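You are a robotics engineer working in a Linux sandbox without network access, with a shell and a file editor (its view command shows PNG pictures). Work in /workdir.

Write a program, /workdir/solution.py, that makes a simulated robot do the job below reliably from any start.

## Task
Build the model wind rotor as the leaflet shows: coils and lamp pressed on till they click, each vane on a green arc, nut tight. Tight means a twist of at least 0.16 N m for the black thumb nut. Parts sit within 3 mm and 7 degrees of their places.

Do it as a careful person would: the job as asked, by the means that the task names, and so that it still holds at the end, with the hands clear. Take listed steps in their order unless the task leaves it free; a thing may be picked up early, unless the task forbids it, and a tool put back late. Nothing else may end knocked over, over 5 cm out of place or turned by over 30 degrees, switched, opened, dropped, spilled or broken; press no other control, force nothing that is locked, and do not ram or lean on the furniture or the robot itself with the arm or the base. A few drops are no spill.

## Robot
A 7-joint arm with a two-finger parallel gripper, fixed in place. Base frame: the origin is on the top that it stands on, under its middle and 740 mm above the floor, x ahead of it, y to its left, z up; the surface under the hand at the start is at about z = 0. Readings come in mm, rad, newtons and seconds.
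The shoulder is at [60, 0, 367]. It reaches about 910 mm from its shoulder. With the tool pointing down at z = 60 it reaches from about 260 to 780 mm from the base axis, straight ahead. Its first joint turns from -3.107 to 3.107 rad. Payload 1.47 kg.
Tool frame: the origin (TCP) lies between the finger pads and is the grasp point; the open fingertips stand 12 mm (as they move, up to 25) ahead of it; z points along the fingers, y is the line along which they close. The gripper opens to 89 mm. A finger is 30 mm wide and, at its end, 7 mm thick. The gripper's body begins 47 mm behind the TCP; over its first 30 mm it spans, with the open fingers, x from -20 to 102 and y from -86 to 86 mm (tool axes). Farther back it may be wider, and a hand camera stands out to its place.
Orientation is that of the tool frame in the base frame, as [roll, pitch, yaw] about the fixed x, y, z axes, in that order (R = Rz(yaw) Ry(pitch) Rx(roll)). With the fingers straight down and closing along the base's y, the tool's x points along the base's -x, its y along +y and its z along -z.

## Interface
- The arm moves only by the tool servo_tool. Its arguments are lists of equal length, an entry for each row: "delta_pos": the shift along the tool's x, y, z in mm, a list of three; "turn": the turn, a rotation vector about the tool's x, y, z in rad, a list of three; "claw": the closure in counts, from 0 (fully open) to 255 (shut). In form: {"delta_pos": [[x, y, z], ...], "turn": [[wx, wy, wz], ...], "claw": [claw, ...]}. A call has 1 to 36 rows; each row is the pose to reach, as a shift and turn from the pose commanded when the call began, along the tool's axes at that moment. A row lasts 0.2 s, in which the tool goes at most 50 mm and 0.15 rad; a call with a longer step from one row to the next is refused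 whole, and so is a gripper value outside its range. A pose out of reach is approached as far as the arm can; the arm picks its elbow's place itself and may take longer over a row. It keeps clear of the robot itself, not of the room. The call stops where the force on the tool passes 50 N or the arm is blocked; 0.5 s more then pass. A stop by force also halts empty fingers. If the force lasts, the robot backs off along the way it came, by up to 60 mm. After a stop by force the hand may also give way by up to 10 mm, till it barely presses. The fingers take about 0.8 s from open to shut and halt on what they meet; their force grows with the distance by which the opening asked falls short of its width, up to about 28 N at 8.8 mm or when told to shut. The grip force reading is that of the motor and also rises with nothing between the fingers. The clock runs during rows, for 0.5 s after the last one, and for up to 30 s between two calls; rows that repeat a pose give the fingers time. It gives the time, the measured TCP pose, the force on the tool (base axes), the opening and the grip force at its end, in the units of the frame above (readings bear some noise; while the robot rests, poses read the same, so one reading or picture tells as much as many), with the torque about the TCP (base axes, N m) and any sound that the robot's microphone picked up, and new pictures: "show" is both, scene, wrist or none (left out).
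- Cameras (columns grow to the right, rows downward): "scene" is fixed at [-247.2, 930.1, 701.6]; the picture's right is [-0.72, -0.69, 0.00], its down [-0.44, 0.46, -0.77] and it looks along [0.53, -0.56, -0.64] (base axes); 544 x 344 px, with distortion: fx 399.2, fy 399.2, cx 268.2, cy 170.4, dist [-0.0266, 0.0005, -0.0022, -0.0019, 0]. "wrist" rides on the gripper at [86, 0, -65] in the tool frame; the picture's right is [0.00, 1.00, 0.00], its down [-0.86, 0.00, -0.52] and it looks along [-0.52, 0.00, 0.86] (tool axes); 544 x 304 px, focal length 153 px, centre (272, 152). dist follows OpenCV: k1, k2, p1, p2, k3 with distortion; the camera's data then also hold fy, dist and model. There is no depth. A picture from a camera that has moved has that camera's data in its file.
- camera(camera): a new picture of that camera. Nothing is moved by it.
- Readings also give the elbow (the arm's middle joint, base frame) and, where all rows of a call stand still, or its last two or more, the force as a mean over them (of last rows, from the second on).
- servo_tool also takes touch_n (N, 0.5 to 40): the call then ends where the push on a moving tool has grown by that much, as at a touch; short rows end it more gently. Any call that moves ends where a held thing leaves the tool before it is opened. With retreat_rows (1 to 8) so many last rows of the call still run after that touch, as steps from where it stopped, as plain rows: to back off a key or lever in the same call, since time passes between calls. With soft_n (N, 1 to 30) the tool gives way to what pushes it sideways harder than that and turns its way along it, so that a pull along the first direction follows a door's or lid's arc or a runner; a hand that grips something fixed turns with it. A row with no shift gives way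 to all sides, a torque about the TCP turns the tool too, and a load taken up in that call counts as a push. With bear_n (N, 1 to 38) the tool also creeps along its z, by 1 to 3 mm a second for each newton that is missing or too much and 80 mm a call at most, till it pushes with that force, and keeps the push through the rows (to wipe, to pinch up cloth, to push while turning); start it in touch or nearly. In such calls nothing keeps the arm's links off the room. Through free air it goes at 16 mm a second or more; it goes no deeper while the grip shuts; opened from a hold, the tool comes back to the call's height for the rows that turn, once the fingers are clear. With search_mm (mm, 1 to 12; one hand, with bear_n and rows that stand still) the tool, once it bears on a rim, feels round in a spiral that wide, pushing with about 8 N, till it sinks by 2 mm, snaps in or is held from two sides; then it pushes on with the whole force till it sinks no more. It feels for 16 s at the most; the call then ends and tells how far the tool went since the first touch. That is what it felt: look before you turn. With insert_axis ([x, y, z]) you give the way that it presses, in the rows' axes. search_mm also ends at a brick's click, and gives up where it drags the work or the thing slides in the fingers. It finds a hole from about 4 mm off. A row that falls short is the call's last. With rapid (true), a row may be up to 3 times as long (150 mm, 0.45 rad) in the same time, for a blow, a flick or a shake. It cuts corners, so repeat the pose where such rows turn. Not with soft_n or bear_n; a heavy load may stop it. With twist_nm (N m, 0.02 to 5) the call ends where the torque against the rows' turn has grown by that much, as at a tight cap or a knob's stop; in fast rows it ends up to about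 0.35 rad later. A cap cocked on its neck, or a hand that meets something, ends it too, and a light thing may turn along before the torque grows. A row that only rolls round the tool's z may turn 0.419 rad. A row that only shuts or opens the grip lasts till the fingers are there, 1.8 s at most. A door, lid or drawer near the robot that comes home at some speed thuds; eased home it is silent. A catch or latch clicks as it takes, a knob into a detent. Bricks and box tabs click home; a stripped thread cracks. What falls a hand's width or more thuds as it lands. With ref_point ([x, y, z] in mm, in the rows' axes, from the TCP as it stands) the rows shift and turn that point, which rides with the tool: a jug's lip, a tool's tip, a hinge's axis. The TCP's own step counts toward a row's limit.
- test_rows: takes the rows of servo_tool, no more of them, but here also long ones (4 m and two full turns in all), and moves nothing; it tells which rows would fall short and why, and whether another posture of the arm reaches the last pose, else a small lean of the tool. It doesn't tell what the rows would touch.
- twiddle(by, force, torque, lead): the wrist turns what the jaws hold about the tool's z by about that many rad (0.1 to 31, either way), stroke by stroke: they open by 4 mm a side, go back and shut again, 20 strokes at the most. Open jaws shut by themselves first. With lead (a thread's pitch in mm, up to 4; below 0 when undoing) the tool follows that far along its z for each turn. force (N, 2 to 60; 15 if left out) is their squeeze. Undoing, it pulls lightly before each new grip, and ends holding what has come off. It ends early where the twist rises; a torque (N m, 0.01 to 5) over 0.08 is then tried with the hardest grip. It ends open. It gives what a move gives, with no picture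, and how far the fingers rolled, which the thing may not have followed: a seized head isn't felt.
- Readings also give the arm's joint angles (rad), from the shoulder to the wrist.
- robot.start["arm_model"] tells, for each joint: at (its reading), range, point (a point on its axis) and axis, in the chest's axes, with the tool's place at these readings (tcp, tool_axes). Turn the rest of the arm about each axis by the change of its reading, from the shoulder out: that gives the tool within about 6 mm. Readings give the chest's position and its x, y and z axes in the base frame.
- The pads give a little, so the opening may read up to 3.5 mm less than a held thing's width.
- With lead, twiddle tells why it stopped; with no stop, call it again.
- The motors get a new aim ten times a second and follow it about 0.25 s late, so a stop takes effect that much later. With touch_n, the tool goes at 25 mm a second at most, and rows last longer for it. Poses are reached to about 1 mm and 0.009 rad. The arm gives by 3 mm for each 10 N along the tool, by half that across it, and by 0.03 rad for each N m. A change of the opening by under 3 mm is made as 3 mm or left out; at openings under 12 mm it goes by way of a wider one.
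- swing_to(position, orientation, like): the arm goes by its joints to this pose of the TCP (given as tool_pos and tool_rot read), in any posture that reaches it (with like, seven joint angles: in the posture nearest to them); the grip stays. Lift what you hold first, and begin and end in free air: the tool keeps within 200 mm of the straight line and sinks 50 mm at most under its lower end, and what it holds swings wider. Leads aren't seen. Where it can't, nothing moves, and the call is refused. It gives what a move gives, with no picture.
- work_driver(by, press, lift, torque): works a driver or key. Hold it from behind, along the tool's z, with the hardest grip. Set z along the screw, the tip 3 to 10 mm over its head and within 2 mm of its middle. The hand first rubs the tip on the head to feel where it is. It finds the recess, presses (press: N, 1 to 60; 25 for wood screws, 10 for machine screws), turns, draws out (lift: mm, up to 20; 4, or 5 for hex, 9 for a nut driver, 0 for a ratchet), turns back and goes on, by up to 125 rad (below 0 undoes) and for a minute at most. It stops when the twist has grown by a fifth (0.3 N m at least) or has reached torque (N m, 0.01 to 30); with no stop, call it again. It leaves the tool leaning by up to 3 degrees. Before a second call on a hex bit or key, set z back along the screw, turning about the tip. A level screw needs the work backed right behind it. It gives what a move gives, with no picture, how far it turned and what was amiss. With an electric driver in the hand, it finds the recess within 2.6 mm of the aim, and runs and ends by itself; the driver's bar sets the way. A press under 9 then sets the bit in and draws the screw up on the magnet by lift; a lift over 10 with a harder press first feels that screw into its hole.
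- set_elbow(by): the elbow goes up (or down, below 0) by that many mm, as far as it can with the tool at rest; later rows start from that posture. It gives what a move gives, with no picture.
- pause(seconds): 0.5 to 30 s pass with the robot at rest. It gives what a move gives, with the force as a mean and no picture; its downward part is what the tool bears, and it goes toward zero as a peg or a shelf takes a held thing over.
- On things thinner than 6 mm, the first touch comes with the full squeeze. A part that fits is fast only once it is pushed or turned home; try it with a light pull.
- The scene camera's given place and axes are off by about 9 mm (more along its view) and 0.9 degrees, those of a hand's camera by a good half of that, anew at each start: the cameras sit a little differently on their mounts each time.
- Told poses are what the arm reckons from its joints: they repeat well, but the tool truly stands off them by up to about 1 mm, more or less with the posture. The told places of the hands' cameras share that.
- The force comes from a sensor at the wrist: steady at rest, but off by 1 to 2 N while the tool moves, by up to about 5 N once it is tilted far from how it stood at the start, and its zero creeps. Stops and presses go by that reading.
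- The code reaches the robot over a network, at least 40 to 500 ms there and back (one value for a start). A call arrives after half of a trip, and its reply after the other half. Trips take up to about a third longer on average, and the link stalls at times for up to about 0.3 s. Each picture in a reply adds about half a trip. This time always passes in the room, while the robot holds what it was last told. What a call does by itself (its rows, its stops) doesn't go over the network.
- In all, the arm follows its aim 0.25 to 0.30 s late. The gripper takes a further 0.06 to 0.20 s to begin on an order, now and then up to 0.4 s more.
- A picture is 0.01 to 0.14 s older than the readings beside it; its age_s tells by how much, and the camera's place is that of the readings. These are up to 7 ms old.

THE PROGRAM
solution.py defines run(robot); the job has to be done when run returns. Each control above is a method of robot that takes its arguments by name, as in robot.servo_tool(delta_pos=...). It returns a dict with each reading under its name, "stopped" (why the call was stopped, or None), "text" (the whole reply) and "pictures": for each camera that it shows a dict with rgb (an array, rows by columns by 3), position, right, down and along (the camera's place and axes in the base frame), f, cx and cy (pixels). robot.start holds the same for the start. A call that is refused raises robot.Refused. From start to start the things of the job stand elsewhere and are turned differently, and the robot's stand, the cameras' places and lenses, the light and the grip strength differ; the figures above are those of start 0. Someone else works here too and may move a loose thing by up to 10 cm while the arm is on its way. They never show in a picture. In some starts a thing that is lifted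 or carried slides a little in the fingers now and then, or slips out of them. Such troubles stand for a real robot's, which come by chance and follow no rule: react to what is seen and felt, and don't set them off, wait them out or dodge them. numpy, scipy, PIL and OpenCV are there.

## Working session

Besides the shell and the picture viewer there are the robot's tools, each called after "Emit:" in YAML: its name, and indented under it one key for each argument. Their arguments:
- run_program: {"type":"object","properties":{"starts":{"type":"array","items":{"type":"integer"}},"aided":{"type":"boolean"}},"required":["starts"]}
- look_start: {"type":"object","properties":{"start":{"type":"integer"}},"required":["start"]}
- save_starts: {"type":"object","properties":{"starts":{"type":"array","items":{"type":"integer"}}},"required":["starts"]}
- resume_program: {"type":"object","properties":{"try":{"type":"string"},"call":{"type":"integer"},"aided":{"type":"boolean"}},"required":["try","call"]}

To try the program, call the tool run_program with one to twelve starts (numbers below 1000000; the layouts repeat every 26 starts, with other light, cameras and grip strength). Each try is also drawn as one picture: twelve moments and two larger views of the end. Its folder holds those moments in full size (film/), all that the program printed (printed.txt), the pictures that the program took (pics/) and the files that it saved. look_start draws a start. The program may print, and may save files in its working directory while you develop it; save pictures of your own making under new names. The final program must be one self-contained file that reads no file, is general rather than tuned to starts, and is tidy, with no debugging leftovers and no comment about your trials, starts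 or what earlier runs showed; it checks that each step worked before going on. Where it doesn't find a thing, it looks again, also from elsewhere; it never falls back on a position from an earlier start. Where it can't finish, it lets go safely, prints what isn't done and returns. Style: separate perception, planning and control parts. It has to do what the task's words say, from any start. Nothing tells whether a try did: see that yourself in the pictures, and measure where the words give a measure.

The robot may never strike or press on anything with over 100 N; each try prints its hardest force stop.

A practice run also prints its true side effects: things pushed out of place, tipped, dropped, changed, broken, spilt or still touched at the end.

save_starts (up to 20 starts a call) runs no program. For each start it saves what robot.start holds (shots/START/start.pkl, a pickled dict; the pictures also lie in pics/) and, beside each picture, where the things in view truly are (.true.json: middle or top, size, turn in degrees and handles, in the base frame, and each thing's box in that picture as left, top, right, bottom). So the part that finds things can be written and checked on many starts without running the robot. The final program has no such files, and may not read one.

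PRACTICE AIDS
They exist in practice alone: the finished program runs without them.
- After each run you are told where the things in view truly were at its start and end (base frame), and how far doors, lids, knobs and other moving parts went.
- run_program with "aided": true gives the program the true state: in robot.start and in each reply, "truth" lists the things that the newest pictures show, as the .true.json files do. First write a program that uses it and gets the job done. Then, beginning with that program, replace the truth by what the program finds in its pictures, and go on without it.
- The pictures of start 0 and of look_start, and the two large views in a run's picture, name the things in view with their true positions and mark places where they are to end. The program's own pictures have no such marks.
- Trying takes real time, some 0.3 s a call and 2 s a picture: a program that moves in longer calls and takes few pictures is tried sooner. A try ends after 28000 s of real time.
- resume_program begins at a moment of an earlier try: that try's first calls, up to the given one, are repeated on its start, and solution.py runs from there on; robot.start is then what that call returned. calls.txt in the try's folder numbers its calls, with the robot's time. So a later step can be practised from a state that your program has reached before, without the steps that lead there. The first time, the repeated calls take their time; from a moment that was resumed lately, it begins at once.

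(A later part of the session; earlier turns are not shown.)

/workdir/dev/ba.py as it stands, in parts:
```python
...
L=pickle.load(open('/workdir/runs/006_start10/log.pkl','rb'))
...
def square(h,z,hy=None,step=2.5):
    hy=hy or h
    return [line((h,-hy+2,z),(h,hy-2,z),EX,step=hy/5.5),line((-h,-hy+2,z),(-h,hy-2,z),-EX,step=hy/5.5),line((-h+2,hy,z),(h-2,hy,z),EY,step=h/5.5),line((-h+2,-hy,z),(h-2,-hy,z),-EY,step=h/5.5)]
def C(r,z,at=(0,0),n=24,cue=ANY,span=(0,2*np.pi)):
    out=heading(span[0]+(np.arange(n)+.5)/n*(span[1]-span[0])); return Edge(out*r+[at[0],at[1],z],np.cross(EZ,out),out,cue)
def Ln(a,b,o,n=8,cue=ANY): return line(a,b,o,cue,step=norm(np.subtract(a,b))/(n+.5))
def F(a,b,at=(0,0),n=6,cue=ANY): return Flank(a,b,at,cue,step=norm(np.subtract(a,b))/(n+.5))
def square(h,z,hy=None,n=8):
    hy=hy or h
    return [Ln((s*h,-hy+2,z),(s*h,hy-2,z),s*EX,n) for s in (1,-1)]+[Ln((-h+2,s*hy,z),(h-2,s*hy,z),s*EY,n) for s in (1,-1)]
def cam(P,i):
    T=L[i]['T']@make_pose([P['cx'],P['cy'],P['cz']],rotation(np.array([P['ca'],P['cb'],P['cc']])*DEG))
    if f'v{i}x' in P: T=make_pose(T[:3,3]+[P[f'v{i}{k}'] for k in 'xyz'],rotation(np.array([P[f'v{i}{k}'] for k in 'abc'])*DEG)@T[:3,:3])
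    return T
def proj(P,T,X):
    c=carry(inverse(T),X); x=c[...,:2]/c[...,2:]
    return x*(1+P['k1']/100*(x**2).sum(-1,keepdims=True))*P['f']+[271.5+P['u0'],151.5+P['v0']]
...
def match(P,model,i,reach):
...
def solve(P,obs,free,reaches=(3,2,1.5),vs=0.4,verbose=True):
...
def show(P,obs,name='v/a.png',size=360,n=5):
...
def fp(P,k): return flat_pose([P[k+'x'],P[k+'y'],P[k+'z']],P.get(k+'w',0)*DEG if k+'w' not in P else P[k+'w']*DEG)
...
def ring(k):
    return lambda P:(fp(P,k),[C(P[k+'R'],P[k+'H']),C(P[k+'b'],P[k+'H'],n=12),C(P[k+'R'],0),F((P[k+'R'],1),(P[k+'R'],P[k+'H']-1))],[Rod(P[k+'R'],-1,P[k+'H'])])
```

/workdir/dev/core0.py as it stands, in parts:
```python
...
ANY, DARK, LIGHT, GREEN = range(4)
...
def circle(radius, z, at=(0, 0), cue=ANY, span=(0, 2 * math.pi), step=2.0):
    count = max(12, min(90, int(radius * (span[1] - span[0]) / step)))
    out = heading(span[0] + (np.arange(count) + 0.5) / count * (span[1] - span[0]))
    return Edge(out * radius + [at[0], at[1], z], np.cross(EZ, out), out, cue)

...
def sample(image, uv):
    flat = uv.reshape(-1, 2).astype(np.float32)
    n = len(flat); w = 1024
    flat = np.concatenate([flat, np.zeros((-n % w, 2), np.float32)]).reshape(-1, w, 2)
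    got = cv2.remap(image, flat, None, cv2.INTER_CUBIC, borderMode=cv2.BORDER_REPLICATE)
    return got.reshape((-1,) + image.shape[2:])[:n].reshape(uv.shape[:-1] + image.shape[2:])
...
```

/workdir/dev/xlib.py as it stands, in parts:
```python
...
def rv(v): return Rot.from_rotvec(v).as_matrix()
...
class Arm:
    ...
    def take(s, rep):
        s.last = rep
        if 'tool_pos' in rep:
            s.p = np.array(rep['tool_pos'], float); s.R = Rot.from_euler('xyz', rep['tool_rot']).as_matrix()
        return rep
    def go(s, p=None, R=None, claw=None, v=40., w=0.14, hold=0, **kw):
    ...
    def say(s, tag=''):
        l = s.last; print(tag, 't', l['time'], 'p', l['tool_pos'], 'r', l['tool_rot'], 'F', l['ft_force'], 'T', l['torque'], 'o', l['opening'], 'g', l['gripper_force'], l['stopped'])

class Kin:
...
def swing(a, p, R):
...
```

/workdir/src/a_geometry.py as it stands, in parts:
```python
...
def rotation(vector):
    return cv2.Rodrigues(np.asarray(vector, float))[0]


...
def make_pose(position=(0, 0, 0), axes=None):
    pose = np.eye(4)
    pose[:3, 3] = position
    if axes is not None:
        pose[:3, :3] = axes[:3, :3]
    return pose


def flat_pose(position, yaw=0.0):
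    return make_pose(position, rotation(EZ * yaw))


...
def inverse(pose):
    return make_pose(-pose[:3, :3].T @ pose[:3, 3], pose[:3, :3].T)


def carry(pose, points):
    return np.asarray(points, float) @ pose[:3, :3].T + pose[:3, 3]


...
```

View /workdir/v/a.png

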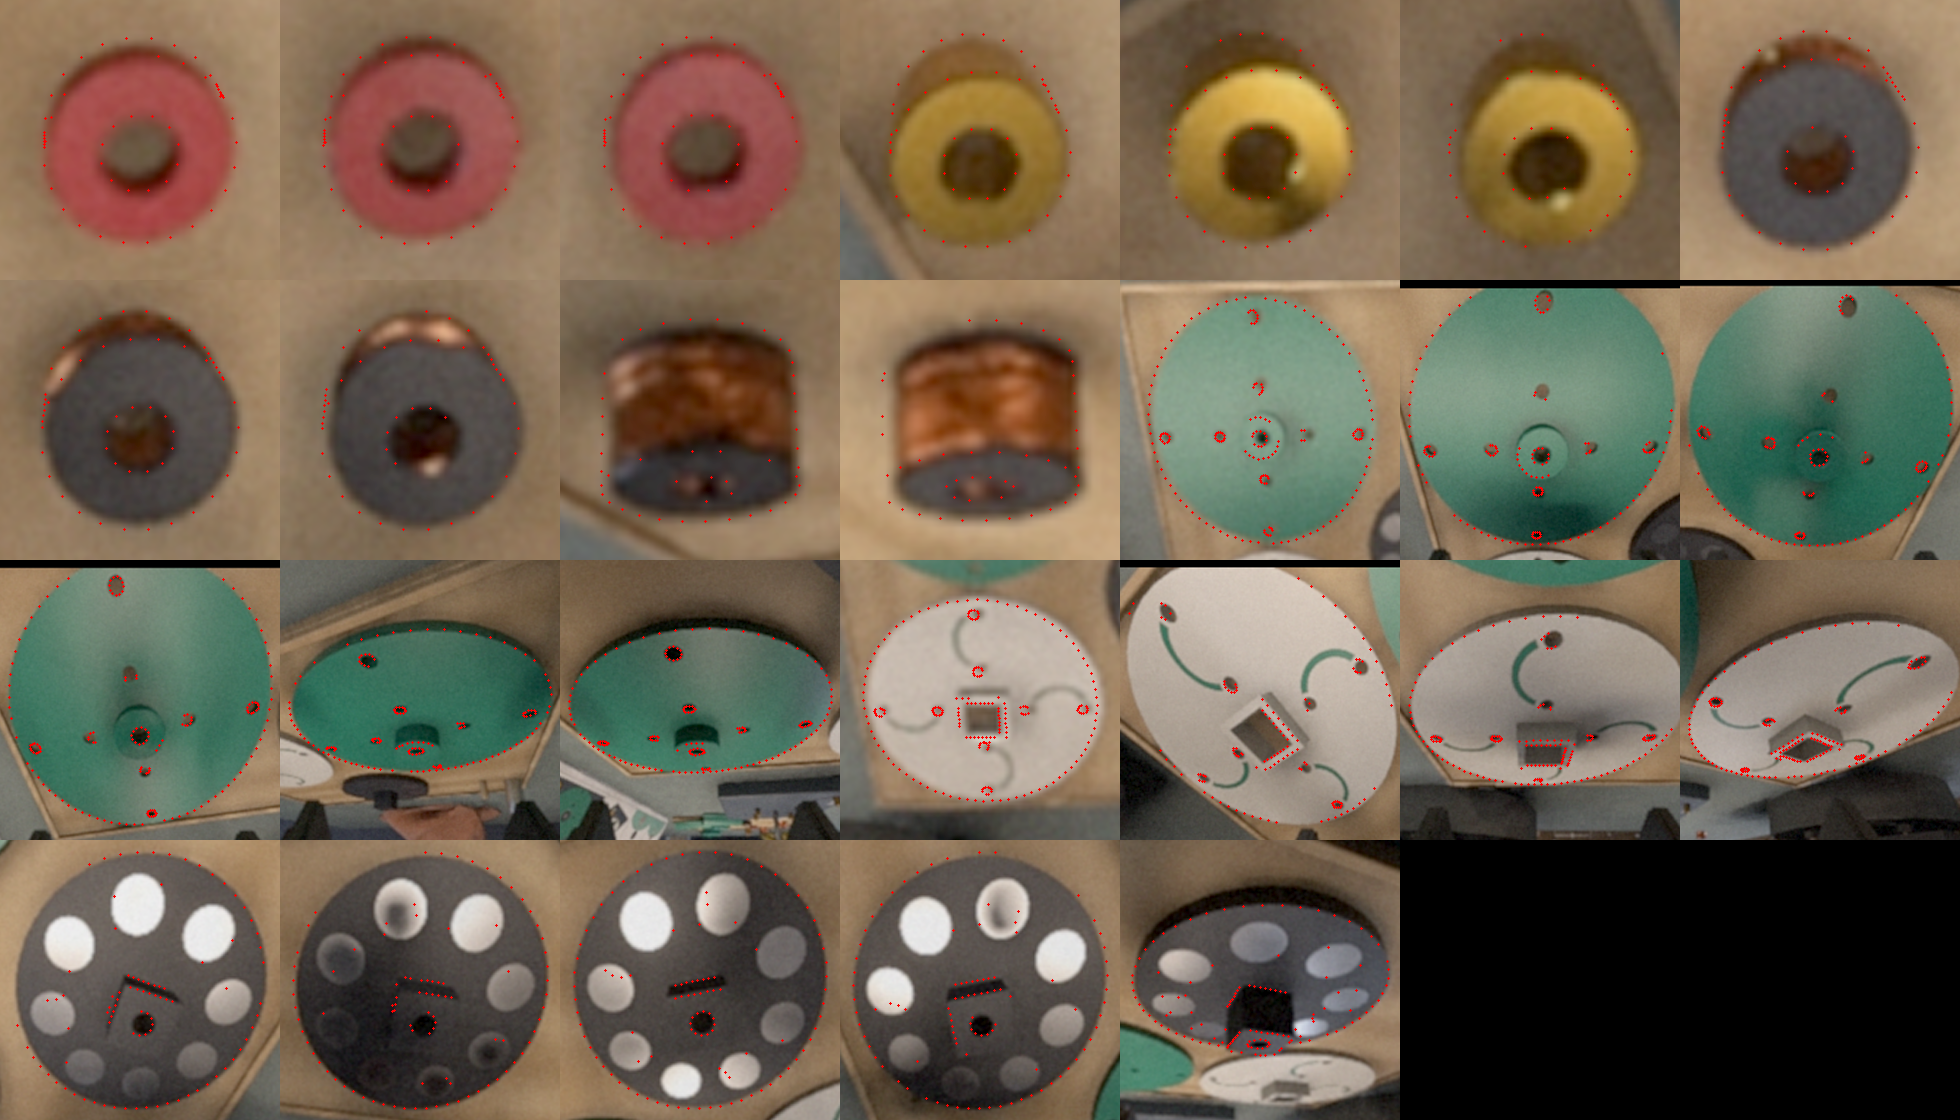

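```bash
cd /workdir; cat >> dev/ba.py <<'EOF'
def base(P):
    E=square(P['Bl'],P['Bt'],P['Bb'],20)+[F((P['Bs'],P['Bt']+3),(P['Bs'],165),n=30),F((P['Bs2'],173),(P['Bs2'],181),n=4),C(P['Bs3'],P['BH'],n=12)]; S=[Rod(3.5,0,181)]
    for at in [(a*P['Bp'],b*P['Bp']) for a in (1,-1) for b in (1,-1)]+[(P['Blx'],P['Bly'])]:
        E+=[C(P['Br'],P['Bh'],at,12),C(P['Br'],P['Bt'],at,12),F((P['Br'],P['Bt']+1),(P['Br'],P['Bh']-1),at,4)]; S.append(Rod(P['Br'],0,P['Bh'],at))
    return fp(P,'B'),E,S
def free6(P,k): return make_pose([P[k+'x'],P[k+'y'],P[k+'z']],rotation(EZ*P[k+'w']*DEG)@rotation(EY*(90+P[k+'p'])*DEG)@rotation(EZ*P[k+'q']*DEG))
def vane(k):
    def m(P):
        c,r,h,s=P['Vc'],P['Vr'],P['Vh'],P['Vs']; R=P['VR']; E=[];S=[]
        for x in (-c,c):
            E.append(F((r,-h+2),(r,h-2),(x,0),16,GREEN)); S.append(Rod(r,-h,h,(x,0)))
            E+=[F((P['Vp'],h+.7),(P['Vp'],h+3),(x,0),2,GREEN),F((P['Vp'],-h-3),(P['Vp'],-h-.7),(x,0),2,GREEN)]
            E+=[Ln((x-.5,0,e*P['Vt']),(x+.5,0,e*P['Vt']),e*EZ,2,GREEN) for e in (1,-1)]
        E.append(F((R,-h+2),(R,h-2),(0,s-R),16,GREEN))
        for e in (1,-1):
            a=C(R-1,e*h,(0,s-R),12,GREEN,(np.pi/2-.7,np.pi/2+.7)); a.fixed[:,2]=e*EZ; E.append(a)
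        for j in np.linspace(-1.1,1.1,7): S.append(Box((R-2.2,-4,-h),(R-.4,4,h),flat_pose((0,s-R,0),np.pi/2+j)))
        class Cut:
            def hides(self,p,e,k): return (p[:,1]<4)&(np.abs(np.hypot(p[:,0],p[:,1]-s+R)-R)<1e-6)
        return free6(P,k),E,S+[Cut()]
    return m
def lamp(P):
    return free6(P,'l'),[F((P['lR'],-15),(P['lR'],P['lm']-1)),C(P['lR'],-16.5),C(P['lb'],-16.5,n=12),C(P['lR'],P['lm']),F((P['l1'],P['lm']+1),(P['l2'],9)),F((P['l2'],10),(P['l3'],P['lH'])),C(P['l3'],P['lH'])],[Rod(P['lR'],-16.5,P['lm']),Rod(P['l2'],-5,9),Rod(P['l3'],0,P['lH'])]
def holder(k):
    return lambda P:(fp(P,k),[C(P['Hh'],P['Ht'],(s*P['Hc'],0),12,DARK) for s in (1,-1)]+[Ln((s*P['Hl'],-6,P['Ht']),(s*P['Hl'],18,P['Ht']),s*EX) for s in (1,-1)]+[Ln((-24,P[y],P['Ht']),(24,P[y],P['Ht']),EY) for y in ('Ha','Hb')],[])
def onz(P,i,uv,z):
    T=cam(P,i); r=T[:3,:3]@np.r_[(np.array(uv)-[271.5,151.5])/P['f'],1]; return T[:3,3]+r*(z-T[2,3])/r[2]
def ortho(P,i,c,rad,z,s=2):
    g=np.arange(-rad,rad,1/s); X,Y=np.meshgrid(g,-g); W=np.stack([X+c[0],Y+c[1],X*0+z],-1)
    im=sample(L[i]['rgb'],proj(P,cam(P,i),W))[...,::-1].copy()
    for x in range(int(c[0]-rad)//20*20,int(c[0]+rad),20):
        cv2.putText(im,str(x),(int((x-c[0]+rad)*s)-10,10),0,.3,(0,255,255))
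        for y in range(int(c[1]-rad)//20*20,int(c[1]+rad),20):
            cv2.circle(im,(int((x-c[0]+rad)*s),int((c[1]+rad-y)*s)),1,(0,0,255),-1); cv2.putText(im,str(y),(0,int((c[1]+rad-y)*s)+3),0,.3,(0,255,255))
    return im
EOF
cat > dev/t.py <<'EOF'
from ba import *
P=pickle.load(open('dev/P.pkl','rb')); P['do']=22.5
obs=[(ring('r'),i) for i in (54,55,56)]+[(ring('b'),i) for i in (57,58,59)]+[(ring('k'),i) for i in (61,62,63,64,65)]+[(green,i) for i in (0,13,14,15,16,17)]
obs+=[(white,i) for i in (0,4,5,6)]+[(disc,i) for i in (7,8,9,10,12)]
free=[k for k in P if k not in 'gz wz dz rz bz kz gH wH dH rH bH kH u0 v0 go2 do wo2'.split()]
solve(P,obs,free,(3,2,1.5,1.5))
pickle.dump(P,open('dev/P2.pkl','wb'))
cv2.imwrite('v/a.png',np.hstack([ortho(P,2,(330,450),190,12),ortho(P,50,(374,433),95,12,4)]))
EOF
time python3 dev/t.py
```

```text
med res 0.173 cx=-8.99(0.20) cy=-0.07(0.16) cz=-1.65(0.40) ca=-0.27(0.05) cb=-0.42(0.09) cc=-0.01(0.08) f=152.76(0.35) k1=-0.32(0.12) gx=361.60(0.17) gy=-103.41(0.17) gw=-89.14(0.13) gR=72.06(0.23) gt=6.16(0.18) gr=13.69(0.14) gb=4.42(0.11) gh=3.18(0.05) g1=29.01(0.13) g2=63.21(0.21) go1=0.00(0.19) wx=209.10(0.34) wy=-105.47(0.27) ww=-89.30(0.14) wR=72.63(0.26) wt=6.06(0.10) ws=15.85(0.12) wi=11.33(0.08) wh=3.09(0.04) w1=29.19(0.13) w2=63.44(0.24) wo1=0.05(0.18) dx=287.35(0.19) dy=-227.74(0.19) dw=-89.22(0.12) dR=52.04(0.20) dt=7.95(0.18) dt2=8.59(0.17) ds=11.21(0.11) db=4.07(0.10) dm=9.36(0.04) dM=37.08(0.15) rx=263.00(0.26) ry=496.33(0.26) rR=10.77(0.10) rb=4.66(0.12) bx=274.08(0.26) by=559.42(0.25) bR=10.69(0.09) bb=4.75(0.10) kx=204.18(0.22) ky=405.53(0.22) kR=12.81(0.07) kb=4.88(0.14)
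  views {0: [-0.1, 0.1, -0.1], 4: [-0.1, -0.1, 0.1], 5: [-0.2, 0.1, 0.1], 6: [0.3, -0.1, 0.1], 7: [0.1, 0.1, -0.1], 8: [0.1, -0.2, 0.1], 9: [-0.1, 0.1, -0.1], 10: [-0.1, 0.1, -0.0], 12: [0.0, -0.2, -0.2], 13: [-0.2, 0.1, 0.0], 14: [0.1, 0.0, 0.0], 15: [-0.2, -0.2, 0.0], 16: [0.3, -0.1, -0.1], 17: [0.3, 0.1, 0.0], 54: [0.0, 0.0, 0.0], 55: [-0.0, -0.1, -0.0], 56: [0.0, 0.0, -0.0], 57: [0.2, 0.2, -0.0], 58: [0.1, -0.1, 0.0], 59: [-0.3, -0.1, -0.1], 61: [-0.1, -0.2, -0.1], 62: [0.1, 0.1, 0.0], 63: [0.1, 0.0, -0.0], 64: [0.0, -0.0, 0.1], 65: [-0.0, 0.1, -0.0]}
real	0m4.524s
user	0m7.571s
sys	0m0.384s
```

View /workdir/v/a.png

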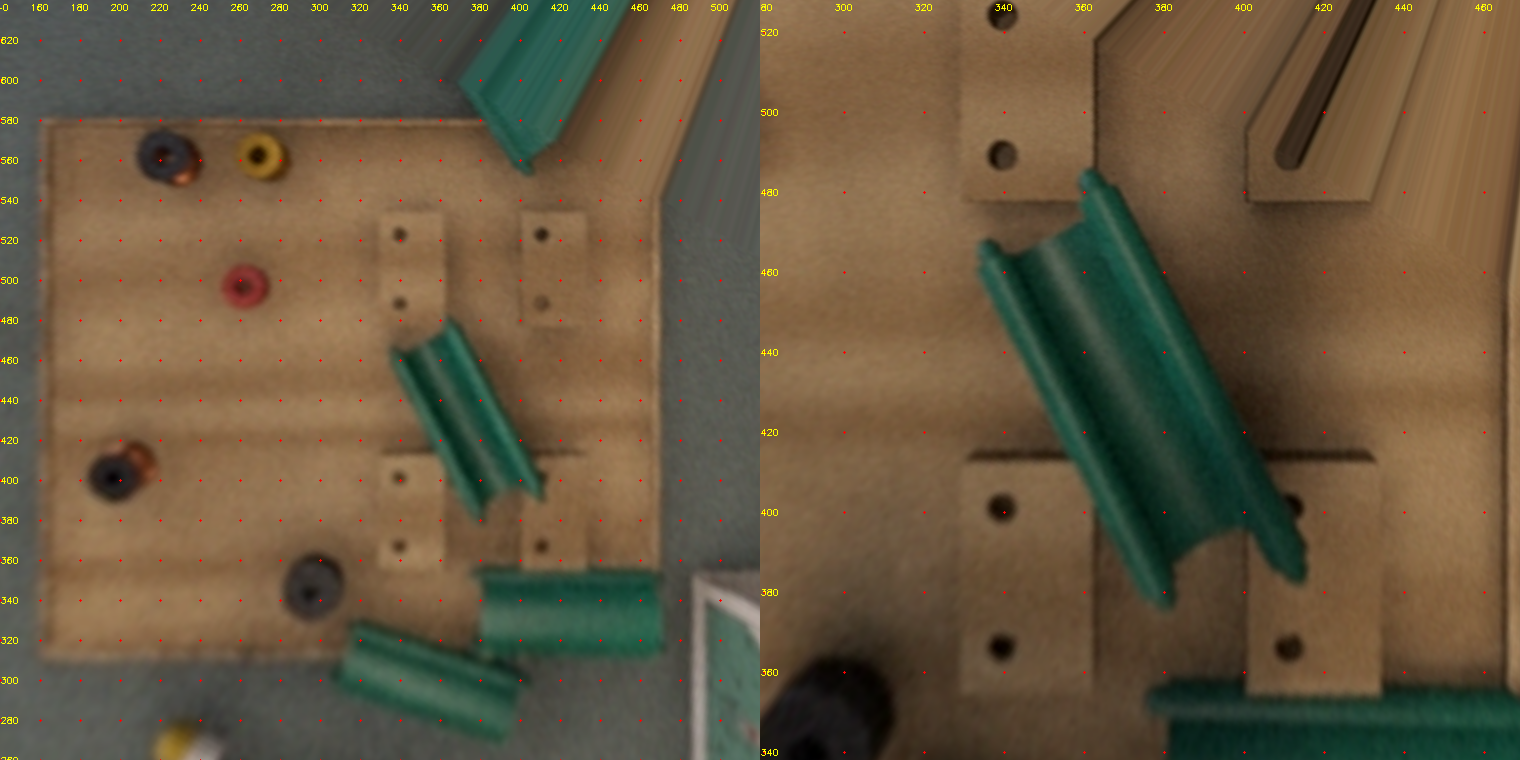

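```bash
cd /workdir; cat > dev/t.py <<'EOF'
from ba import *
P=pickle.load(open('dev/P2.pkl','rb'))
old=set(P)
P.update(Bx=273.,By=132.,Bz=0.,Bw=-86.,Bl=100.,Bb=75.,Bt=14.,Bs=4.,Bs2=4.,Bs3=3.,BH=185.,Bp=26.5,Blx=82.,Bly=-57.,Br=4.,Bh=26.)
print([carry(inverse(fp(P,'B')),onz(P,23,proj(P,L[23]['T'],np.array([273,132,30.]))+(np.array(u)-200)*(110*153.4/((np.array([273,132,30.])-L[23]['position'])@L[23]['along']))/200,24)) for u in ((168,153),(268,147),(177,243),(357,278))])
P.update(Vc=17.,Vr=4.5,Vh=42.,Vs=15.,VR=18.,Vp=2.6,Vt=48.5)
P.update(ux=353.,uy=299.,uz=8.,uw=-18.,up=0.,uq=-90+0.,tx=374.,ty=433.,tz=25.,tw=-60.,tp=0.,tq=90.)
P.update(lx=235.,ly=266.,lz=10.5,lw=152.,lp=4.,lq=0.,lR=11.,lm=-1.,lb=4.7,l1=10.,l2=9.,l3=6.,lH=16.5)
P.update(nx=297.,ny=346.,nz=6.,nR=15.,nH=16.,nb=4.5,sx=427.,sy=-250.,sz=6.,sR=9.,sH=71.,sb=4.7)
P.update(Hh=3.2,Ht=6.,Hc=17.,Hl=28.,Ha=-10.,Hb=22.,hx=340.,hy=384.,hz=6.,hw=-90.,ix=340.,iy=506.,iz=6.,iw=-90.,jx=411.,jy=506.,jz=6.,jw=-90.)
def grid(k,m,views):
    best=None
    for q in range(-180,180,10):
      for z in (-4,0,4):
       for dl in (-3,0,3):
        Q=dict(P); Q[k+'q']=q; Q[k+'z']+=z; Q[k+'x']-=dl*np.sin(P[k+'w']*DEG); Q[k+'y']+=dl*np.cos(P[k+'w']*DEG); sc=sum(match(Q,m,i,1.5)[3][match(Q,m,i,1.5)[0]].sum() for i in views)
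        if best is None or sc>best[0]: best=sc,Q
    P.update(best[1])
grid('u',vane('u'),(43,44,46)); grid('t',vane('t'),(49,50,52))
oB=[(base,i) for i in range(23,36)]
oV=[(vane('u'),i) for i in range(43,49)]+[(vane('t'),i) for i in range(49,54)]
oL=[(lamp,i) for i in range(36,43)]+[(ring('n'),i) for i in range(66,71)]+[(ring('s'),i) for i in range(18,23)]
oH=[(holder(k),i) for k in 'hij' for i in (2,49,50,51,52,53,54,55,56)]
solve(P,oB,[k for k in P if k[0]=='B' and k!='Bz'],(3,2,1.5,1.5))
solve(P,oV,[k for k in P if k[0] in 'Vut' and k!='u0'],(4,3,2,1.5,1.5))
solve(P,oL,[k for k in P if k[0] in 'lns' and k not in ('lq','nz','sz')],(3,2,1.5,1.5))
solve(P,oH,[k for k in P if k[0] in 'Hhij' and k[1]!='z'],(3,2,1.5,1.5))
show(P,oB[4:]+oV+oL[::2],size=250,n=8)
pickle.dump(P,open('dev/P3.pkl','wb'))
EOF
time python3 dev/t.py | grep -v views
```

```text
[array([-26.71,  25.04,  24.  ]), array([27.32, 24.36, 24.  ]), array([-26.88, -27.39,  24.  ]), array([ 81.61, -58.31,  24.  ])]
med res 0.401 Bx=273.40(0.15) By=132.10(0.15) Bw=-86.16(0.10) Bl=98.66(0.19) Bb=73.48(0.20) Bt=19.74(0.38) Bs=3.70(0.05) Bs2=3.47(0.13) Bs3=3.17(0.08) BH=184.43(0.23) Bp=26.31(0.07) Blx=80.77(0.26) Bly=-56.13(0.27) Br=3.10(0.06) Bh=29.02(0.39)
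med res 0.163 Vc=17.10(0.12) Vr=4.36(0.09) Vh=42.99(0.25) Vs=13.13(2.16) VR=22.41(7.34) Vp=2.76(0.08) Vt=48.63(0.17) ux=354.40(0.25) uy=300.34(0.21) uz=10.28(0.50) uw=-18.41(0.14) up=-0.35(0.45) uq=106.40(0.90) tx=372.46(0.21) ty=433.01(0.25) tz=24.67(0.42) tw=-61.89(0.10) tp=-3.28(0.28) tq=113.59(0.53)
med res 0.432 lx=234.96(0.21) ly=265.81(0.23) lz=10.82(0.29) lw=158.27(0.52) lp=3.58(0.61) lR=10.64(0.13) lm=-2.05(0.15) lb=3.96(0.23) l1=9.61(0.22) l2=9.13(0.21) l3=5.33(0.46) lH=15.14(0.49) nx=297.34(0.30) ny=346.73(0.59) nR=15.02(0.21) nH=15.97(0.47) nb=4.27(0.52) sx=427.36(0.21) sy=-250.37(0.25) sR=8.73(0.09) sH=70.84(0.33) sb=4.48(0.11)
med res 0.176 Hh=3.42(0.03) Ht=8.68(0.23) Hc=17.04(0.05) Hl=28.30(0.06) Ha=-10.20(0.08) Hb=22.33(0.09) hx=340.31(0.16) hy=385.47(0.20) hw=-89.92(0.19) ix=340.37(0.16) iy=505.68(0.16) iw=-90.10(0.18) jx=410.61(0.20) jy=505.77(0.17) jw=-90.12(0.23)
real	0m19.178s
user	0m22.653s
sys	0m0.373s
```

View /workdir/v/a.png

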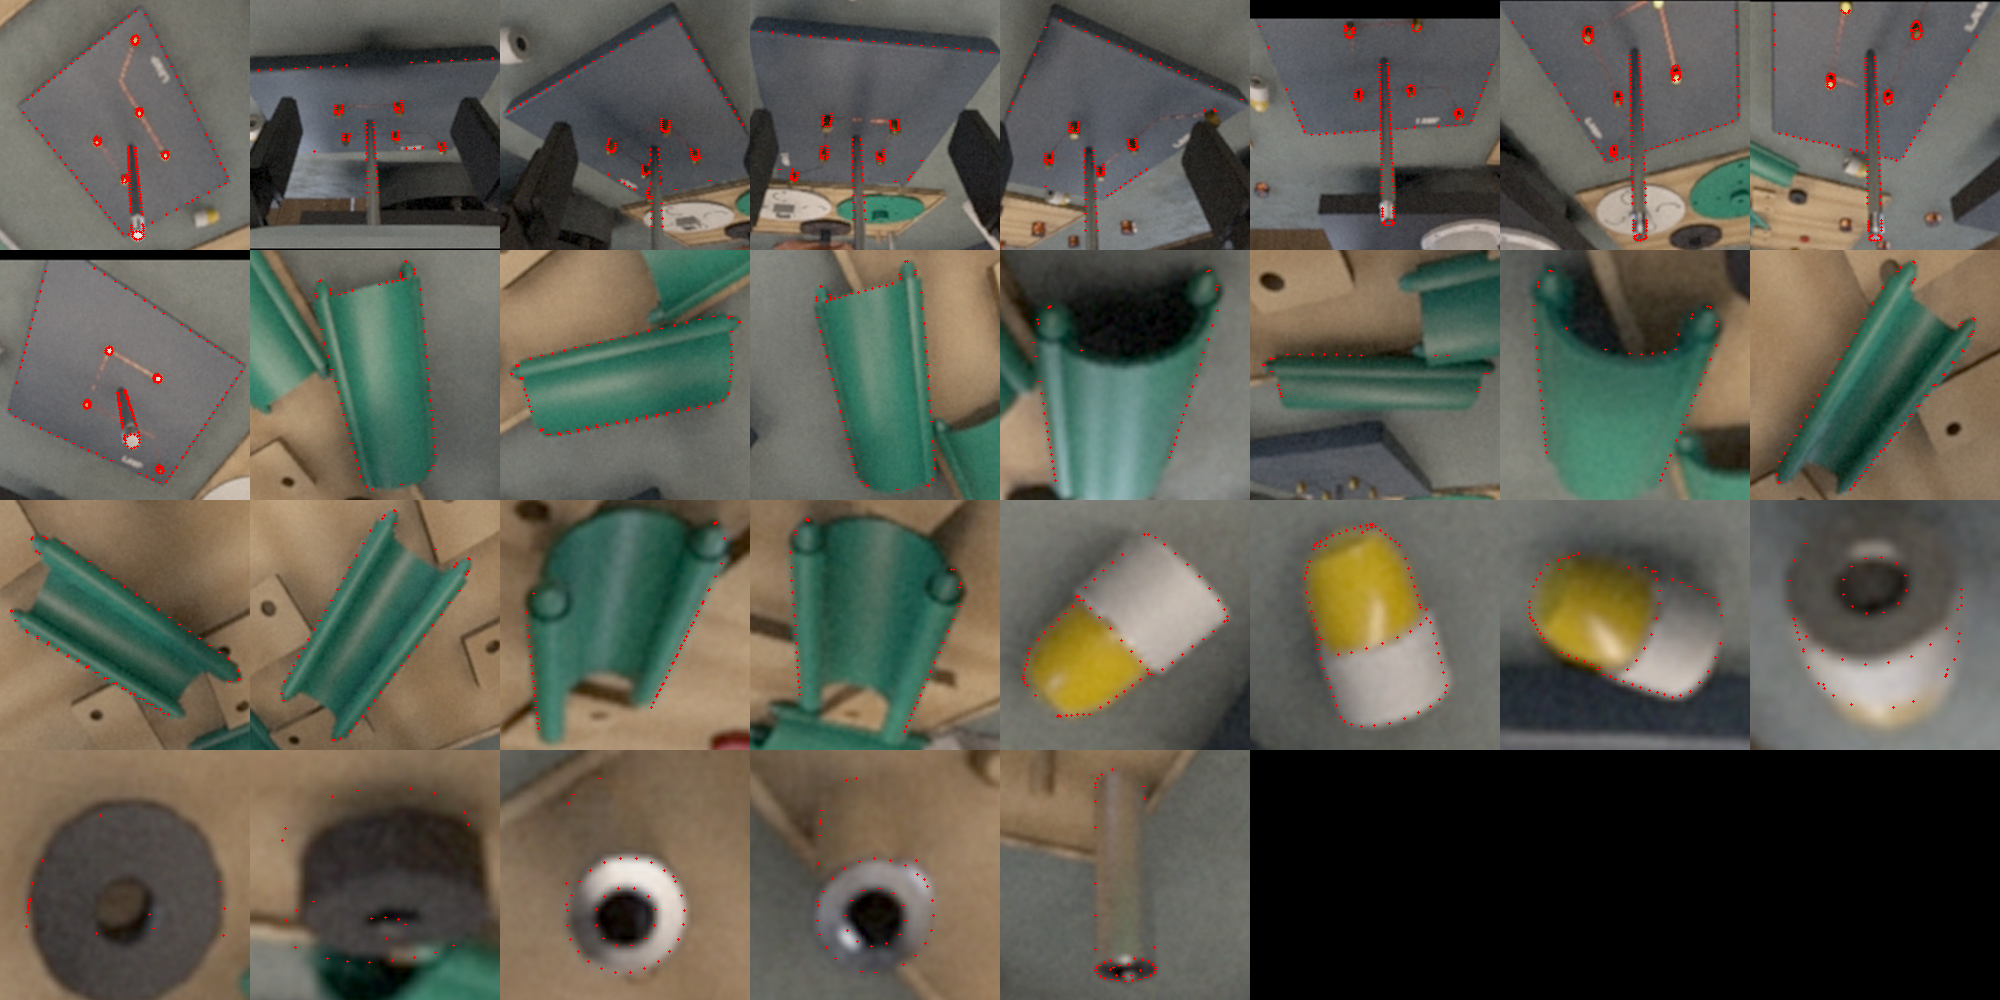

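```bash
cd /workdir; cat > dev/t.py <<'EOF'
from ba import *
P=pickle.load(open('dev/P3.pkl','rb'))
for k in list(P):
    if k[0]=='v' and 23<=int(k[1:-1])<=35: P[k]=0.
oB=[(base,i) for i in range(23,36)]
for bt in (12.,16.):
    Q=dict(P); Q.update(Bl=100.,Bb=75.,Bt=bt,Bh=bt+12,Br=3.5,Blx=82.,Bly=-57.)
    solve(Q,oB,[k for k in P if k[0]=='B' and k not in('Bz','Bl','Bb')],(2,1.5,1.5,1.,1.))
P=Q
P.update(nx=295.,ny=348.)
oN=[(ring('n'),i) for i in range(66,71)]
solve(P,oN,['nx','ny'],(5,4,3),vs=0)
solve(P,oN,['nx','ny','nR','nH','nb'],(2,1.5,1.5))
P.update(VR=18.,Vs=15.)
oV=[(vane('u'),i) for i in range(43,49)]+[(vane('t'),i) for i in range(49,54)]
solve(P,oV,[k for k in P if k[0] in 'Vut' and k not in('u0','VR','Vs')],(2,1.5,1.5))
ims=[]
for i in (28,29,30,31,32,33,34):
    T=cam(P,i); ok,u,n,w,u0=match(P,base,i,1.5)
    c=proj(P,T,np.array([273,132,25. if i<32 else 172])); s=5 if i<32 else 8; size=400
    im=cv2.warpAffine(L[i]['rgb'][...,::-1].copy(),np.array([[s,0,size/2-s*c[0]],[0,s,size/2-s*c[1]]]),(size,size),flags=cv2.INTER_CUBIC)
    im=(255*(im/255.)**.6).astype('u1')
    for p in u0[ok]: cv2.circle(im,tuple(np.round((p-c)*s+size/2).astype(int).tolist()),1,(0,0,255),-1)
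    ims.append(im)
pose=free6(P,'u'); g=np.arange(-25,25,1/8); X,Y=np.meshgrid(g,-g)
for i,e in ((46,1),):
    im=sample(L[i]['rgb'],proj(P,cam(P,i),carry(pose,np.stack([X,Y,X*0+e*43],-1))))[...,::-1].copy(); im=(255*(im/255.)**.6).astype('u1'); im[::40,::4]=255; im[::4,::40]=255; ims.append(im)
cv2.imwrite('v/a.png',np.vstack([np.hstack(ims[:4]),np.hstack(ims[4:])]))
pickle.dump(P,open('dev/P4.pkl','wb'))
EOF
time python3 dev/t.py | grep -v views
```

```text
Traceback (most recent call last):
  File "/workdir/dev/t.py", line 4, in <module>
    if k[0]=='v' and 23<=int(k[1:-1])<=35: P[k]=0.
                         ~~~^^^^^^^^^
ValueError: invalid literal for int() with base 10: ''

real	0m0.504s
user	0m0.527s
sys	0m0.182s
```

View /workdir/v/a.png

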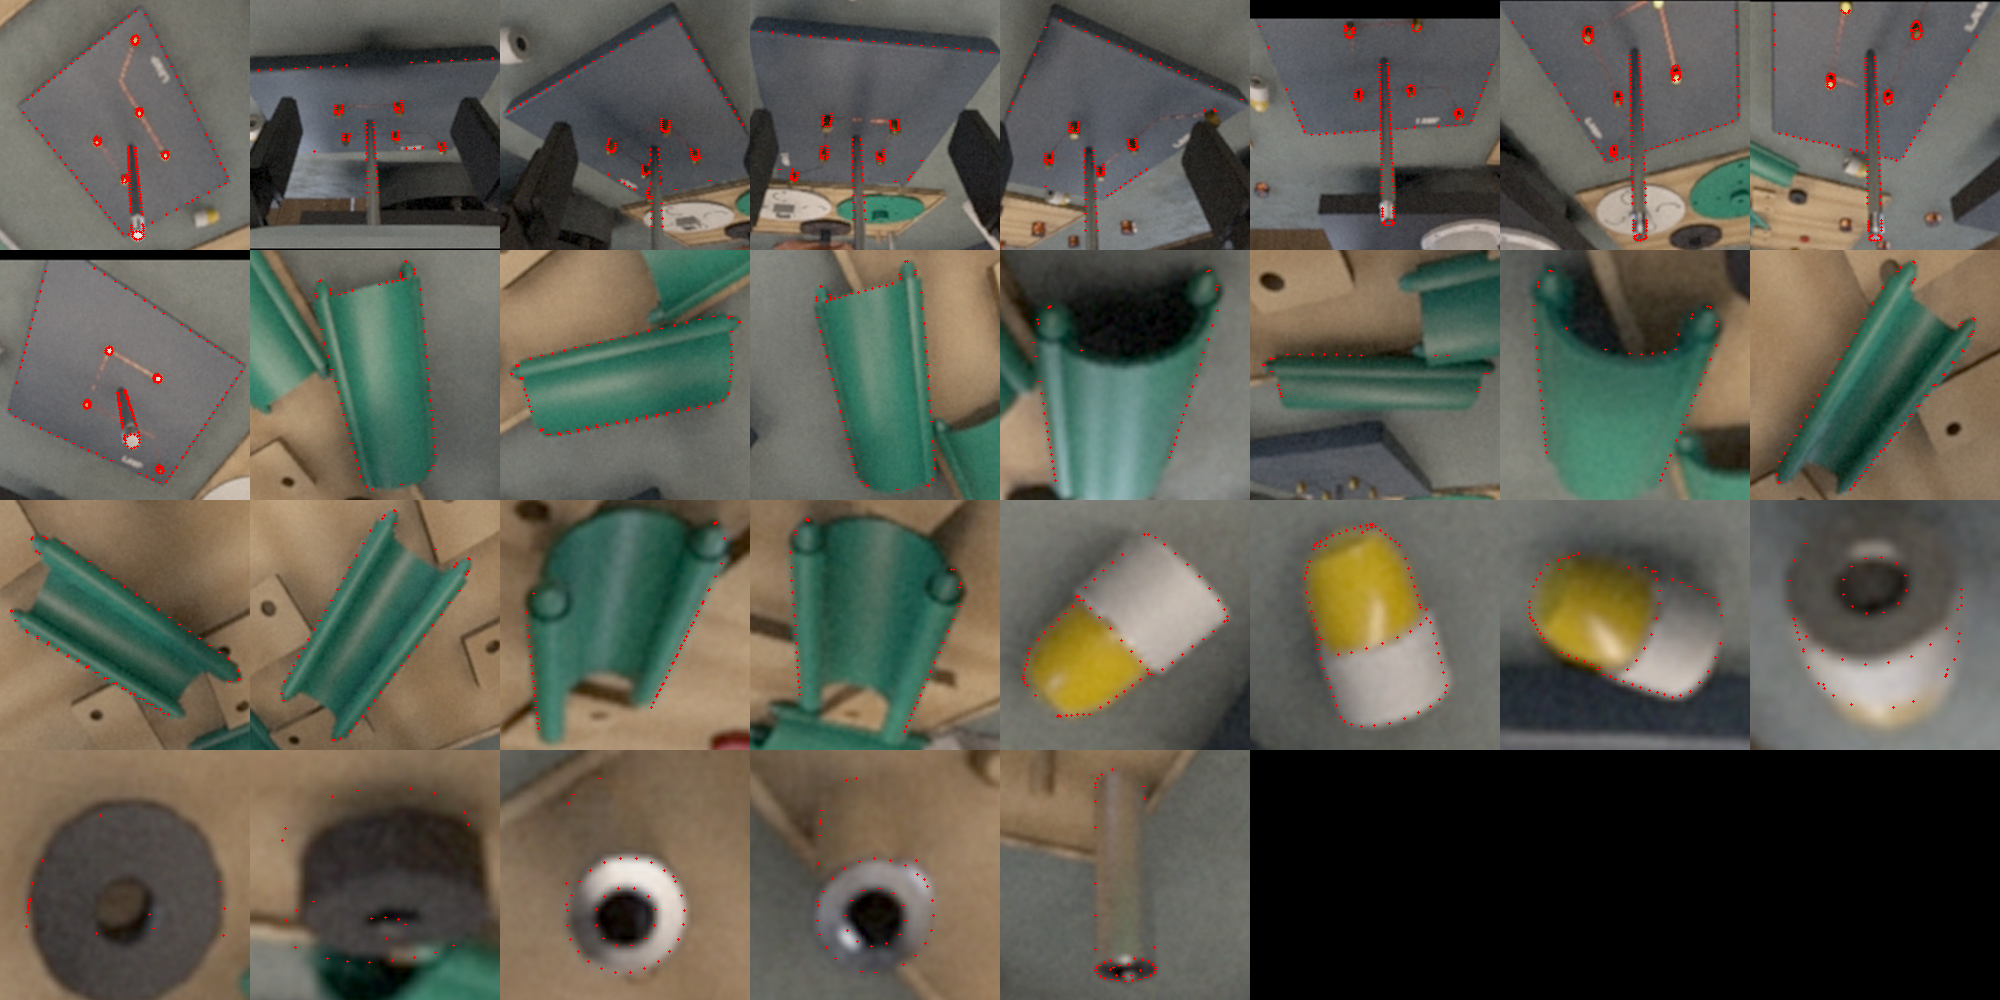

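```bash
cd /workdir; sed -i "s/if k\[0\]=='v' and 23/if k[0]=='v' and k!='v0' and 23/" dev/t.py; python3 dev/t.py | grep -v views
```

```text
med res 0.309 Bx=273.56(0.15) By=132.06(0.16) Bw=-86.03(0.16) Bt=13.17(0.64) Bs=3.65(0.06) Bs2=3.36(0.15) Bs3=3.19(0.08) BH=184.78(0.23) Bp=26.29(0.08) Blx=80.37(0.34) Bly=-56.41(0.38) Br=3.23(0.08) Bh=22.94(0.29)
med res 0.316 Bx=273.54(0.15) By=132.03(0.15) Bw=-86.07(0.11) Bt=19.37(0.38) Bs=3.67(0.06) Bs2=3.34(0.14) Bs3=3.17(0.09) BH=184.53(0.23) Bp=26.42(0.07) Blx=80.63(0.26) Bly=-56.11(0.29) Br=2.89(0.06) Bh=30.66(0.32)
med res 1.143 nx=297.34(0.11) ny=349.14(0.08)
med res 0.306 nx=298.02(0.23) ny=349.35(0.22) nR=14.79(0.08) nH=15.11(0.32) nb=4.25(0.16)
med res 0.197 Vc=17.09(0.13) Vr=4.37(0.09) Vh=43.14(0.20) Vp=2.74(0.09) Vt=48.65(0.16) ux=354.37(0.24) uy=300.31(0.20) uz=10.36(0.37) uw=-18.40(0.13) up=-0.17(0.40) uq=106.69(0.90) tx=372.48(0.21) ty=433.00(0.24) tz=24.51(0.37) tw=-61.89(0.10) tp=-3.22(0.29) tq=113.51(0.53)
```

View /workdir/v/a.png

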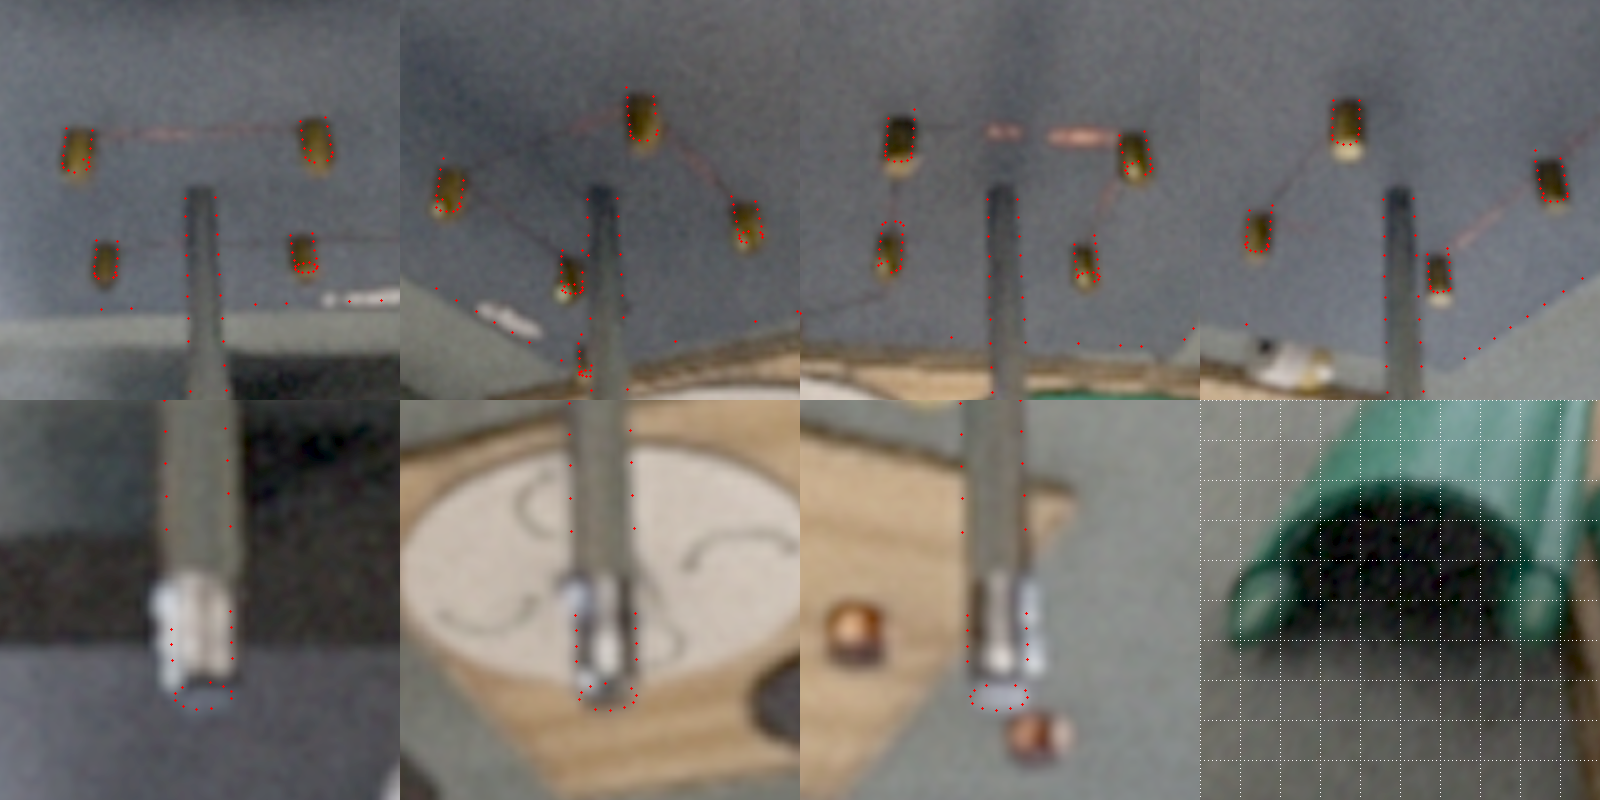

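```bash
cd /workdir; cat > dev/x4.py <<'EOF'
def run(robot):
    np.set_printoptions(precision=1, suppress=True)
    a = Arm(robot); a.kin = Kin(robot.start)
    R = pose(30, 0)
    swing(a, [330, 200, 260], R); a.go([325, 205, 70], R, claw=255)
    pc, Rc = a.p.copy(), a.R.copy()
    def step(d, t=(0, 0, 0), n=1):
        nonlocal pc, Rc
        a.take(robot.servo_tool(delta_pos=[list(d)] * n, turn=[list(t)] * n, claw=[255] * n))
        pc = pc + Rc @ np.array(d, float); Rc = Rc @ rv(t)
        print(d, t, 'err', Rc.T @ (a.p - pc), Rot.from_matrix(Rc.T @ a.R).as_rotvec() * 1000, a.last['ft_force'])
    for d in [(0, 0, 0)] * 3 + [(.3, 0, 0)] * 6 + [(-.3, 0, 0)] * 5 + [(0, .3, 0)] * 4 + [(0, -.3, 0)] * 4 + [(0, 0, 2)] * 4 + [(0, 0, -2)] * 2 + [(10, 0, 0), (-10, 0, 0)] * 2: step(d)
    print(a.go(a.p - [0, 0, 40], R, v=2, touch_n=3)['text'])
    print(a.take(robot.pause(seconds=.5))['text'][:150])
    print(a.take(robot.servo_tool(delta_pos=[[0, 0, 0]] * 6, turn=[[0, 0, 0]] * 6, claw=[255] * 6, bear_n=3))['text'][:400])
    for i in range(6): a.go(a.p + [0, 0, .5]); a.say()
    a.go(a.p + [0, 0, 220])
EOF
cat dev/xlib.py dev/x4.py > solution.py
```

```text
(no output)
```

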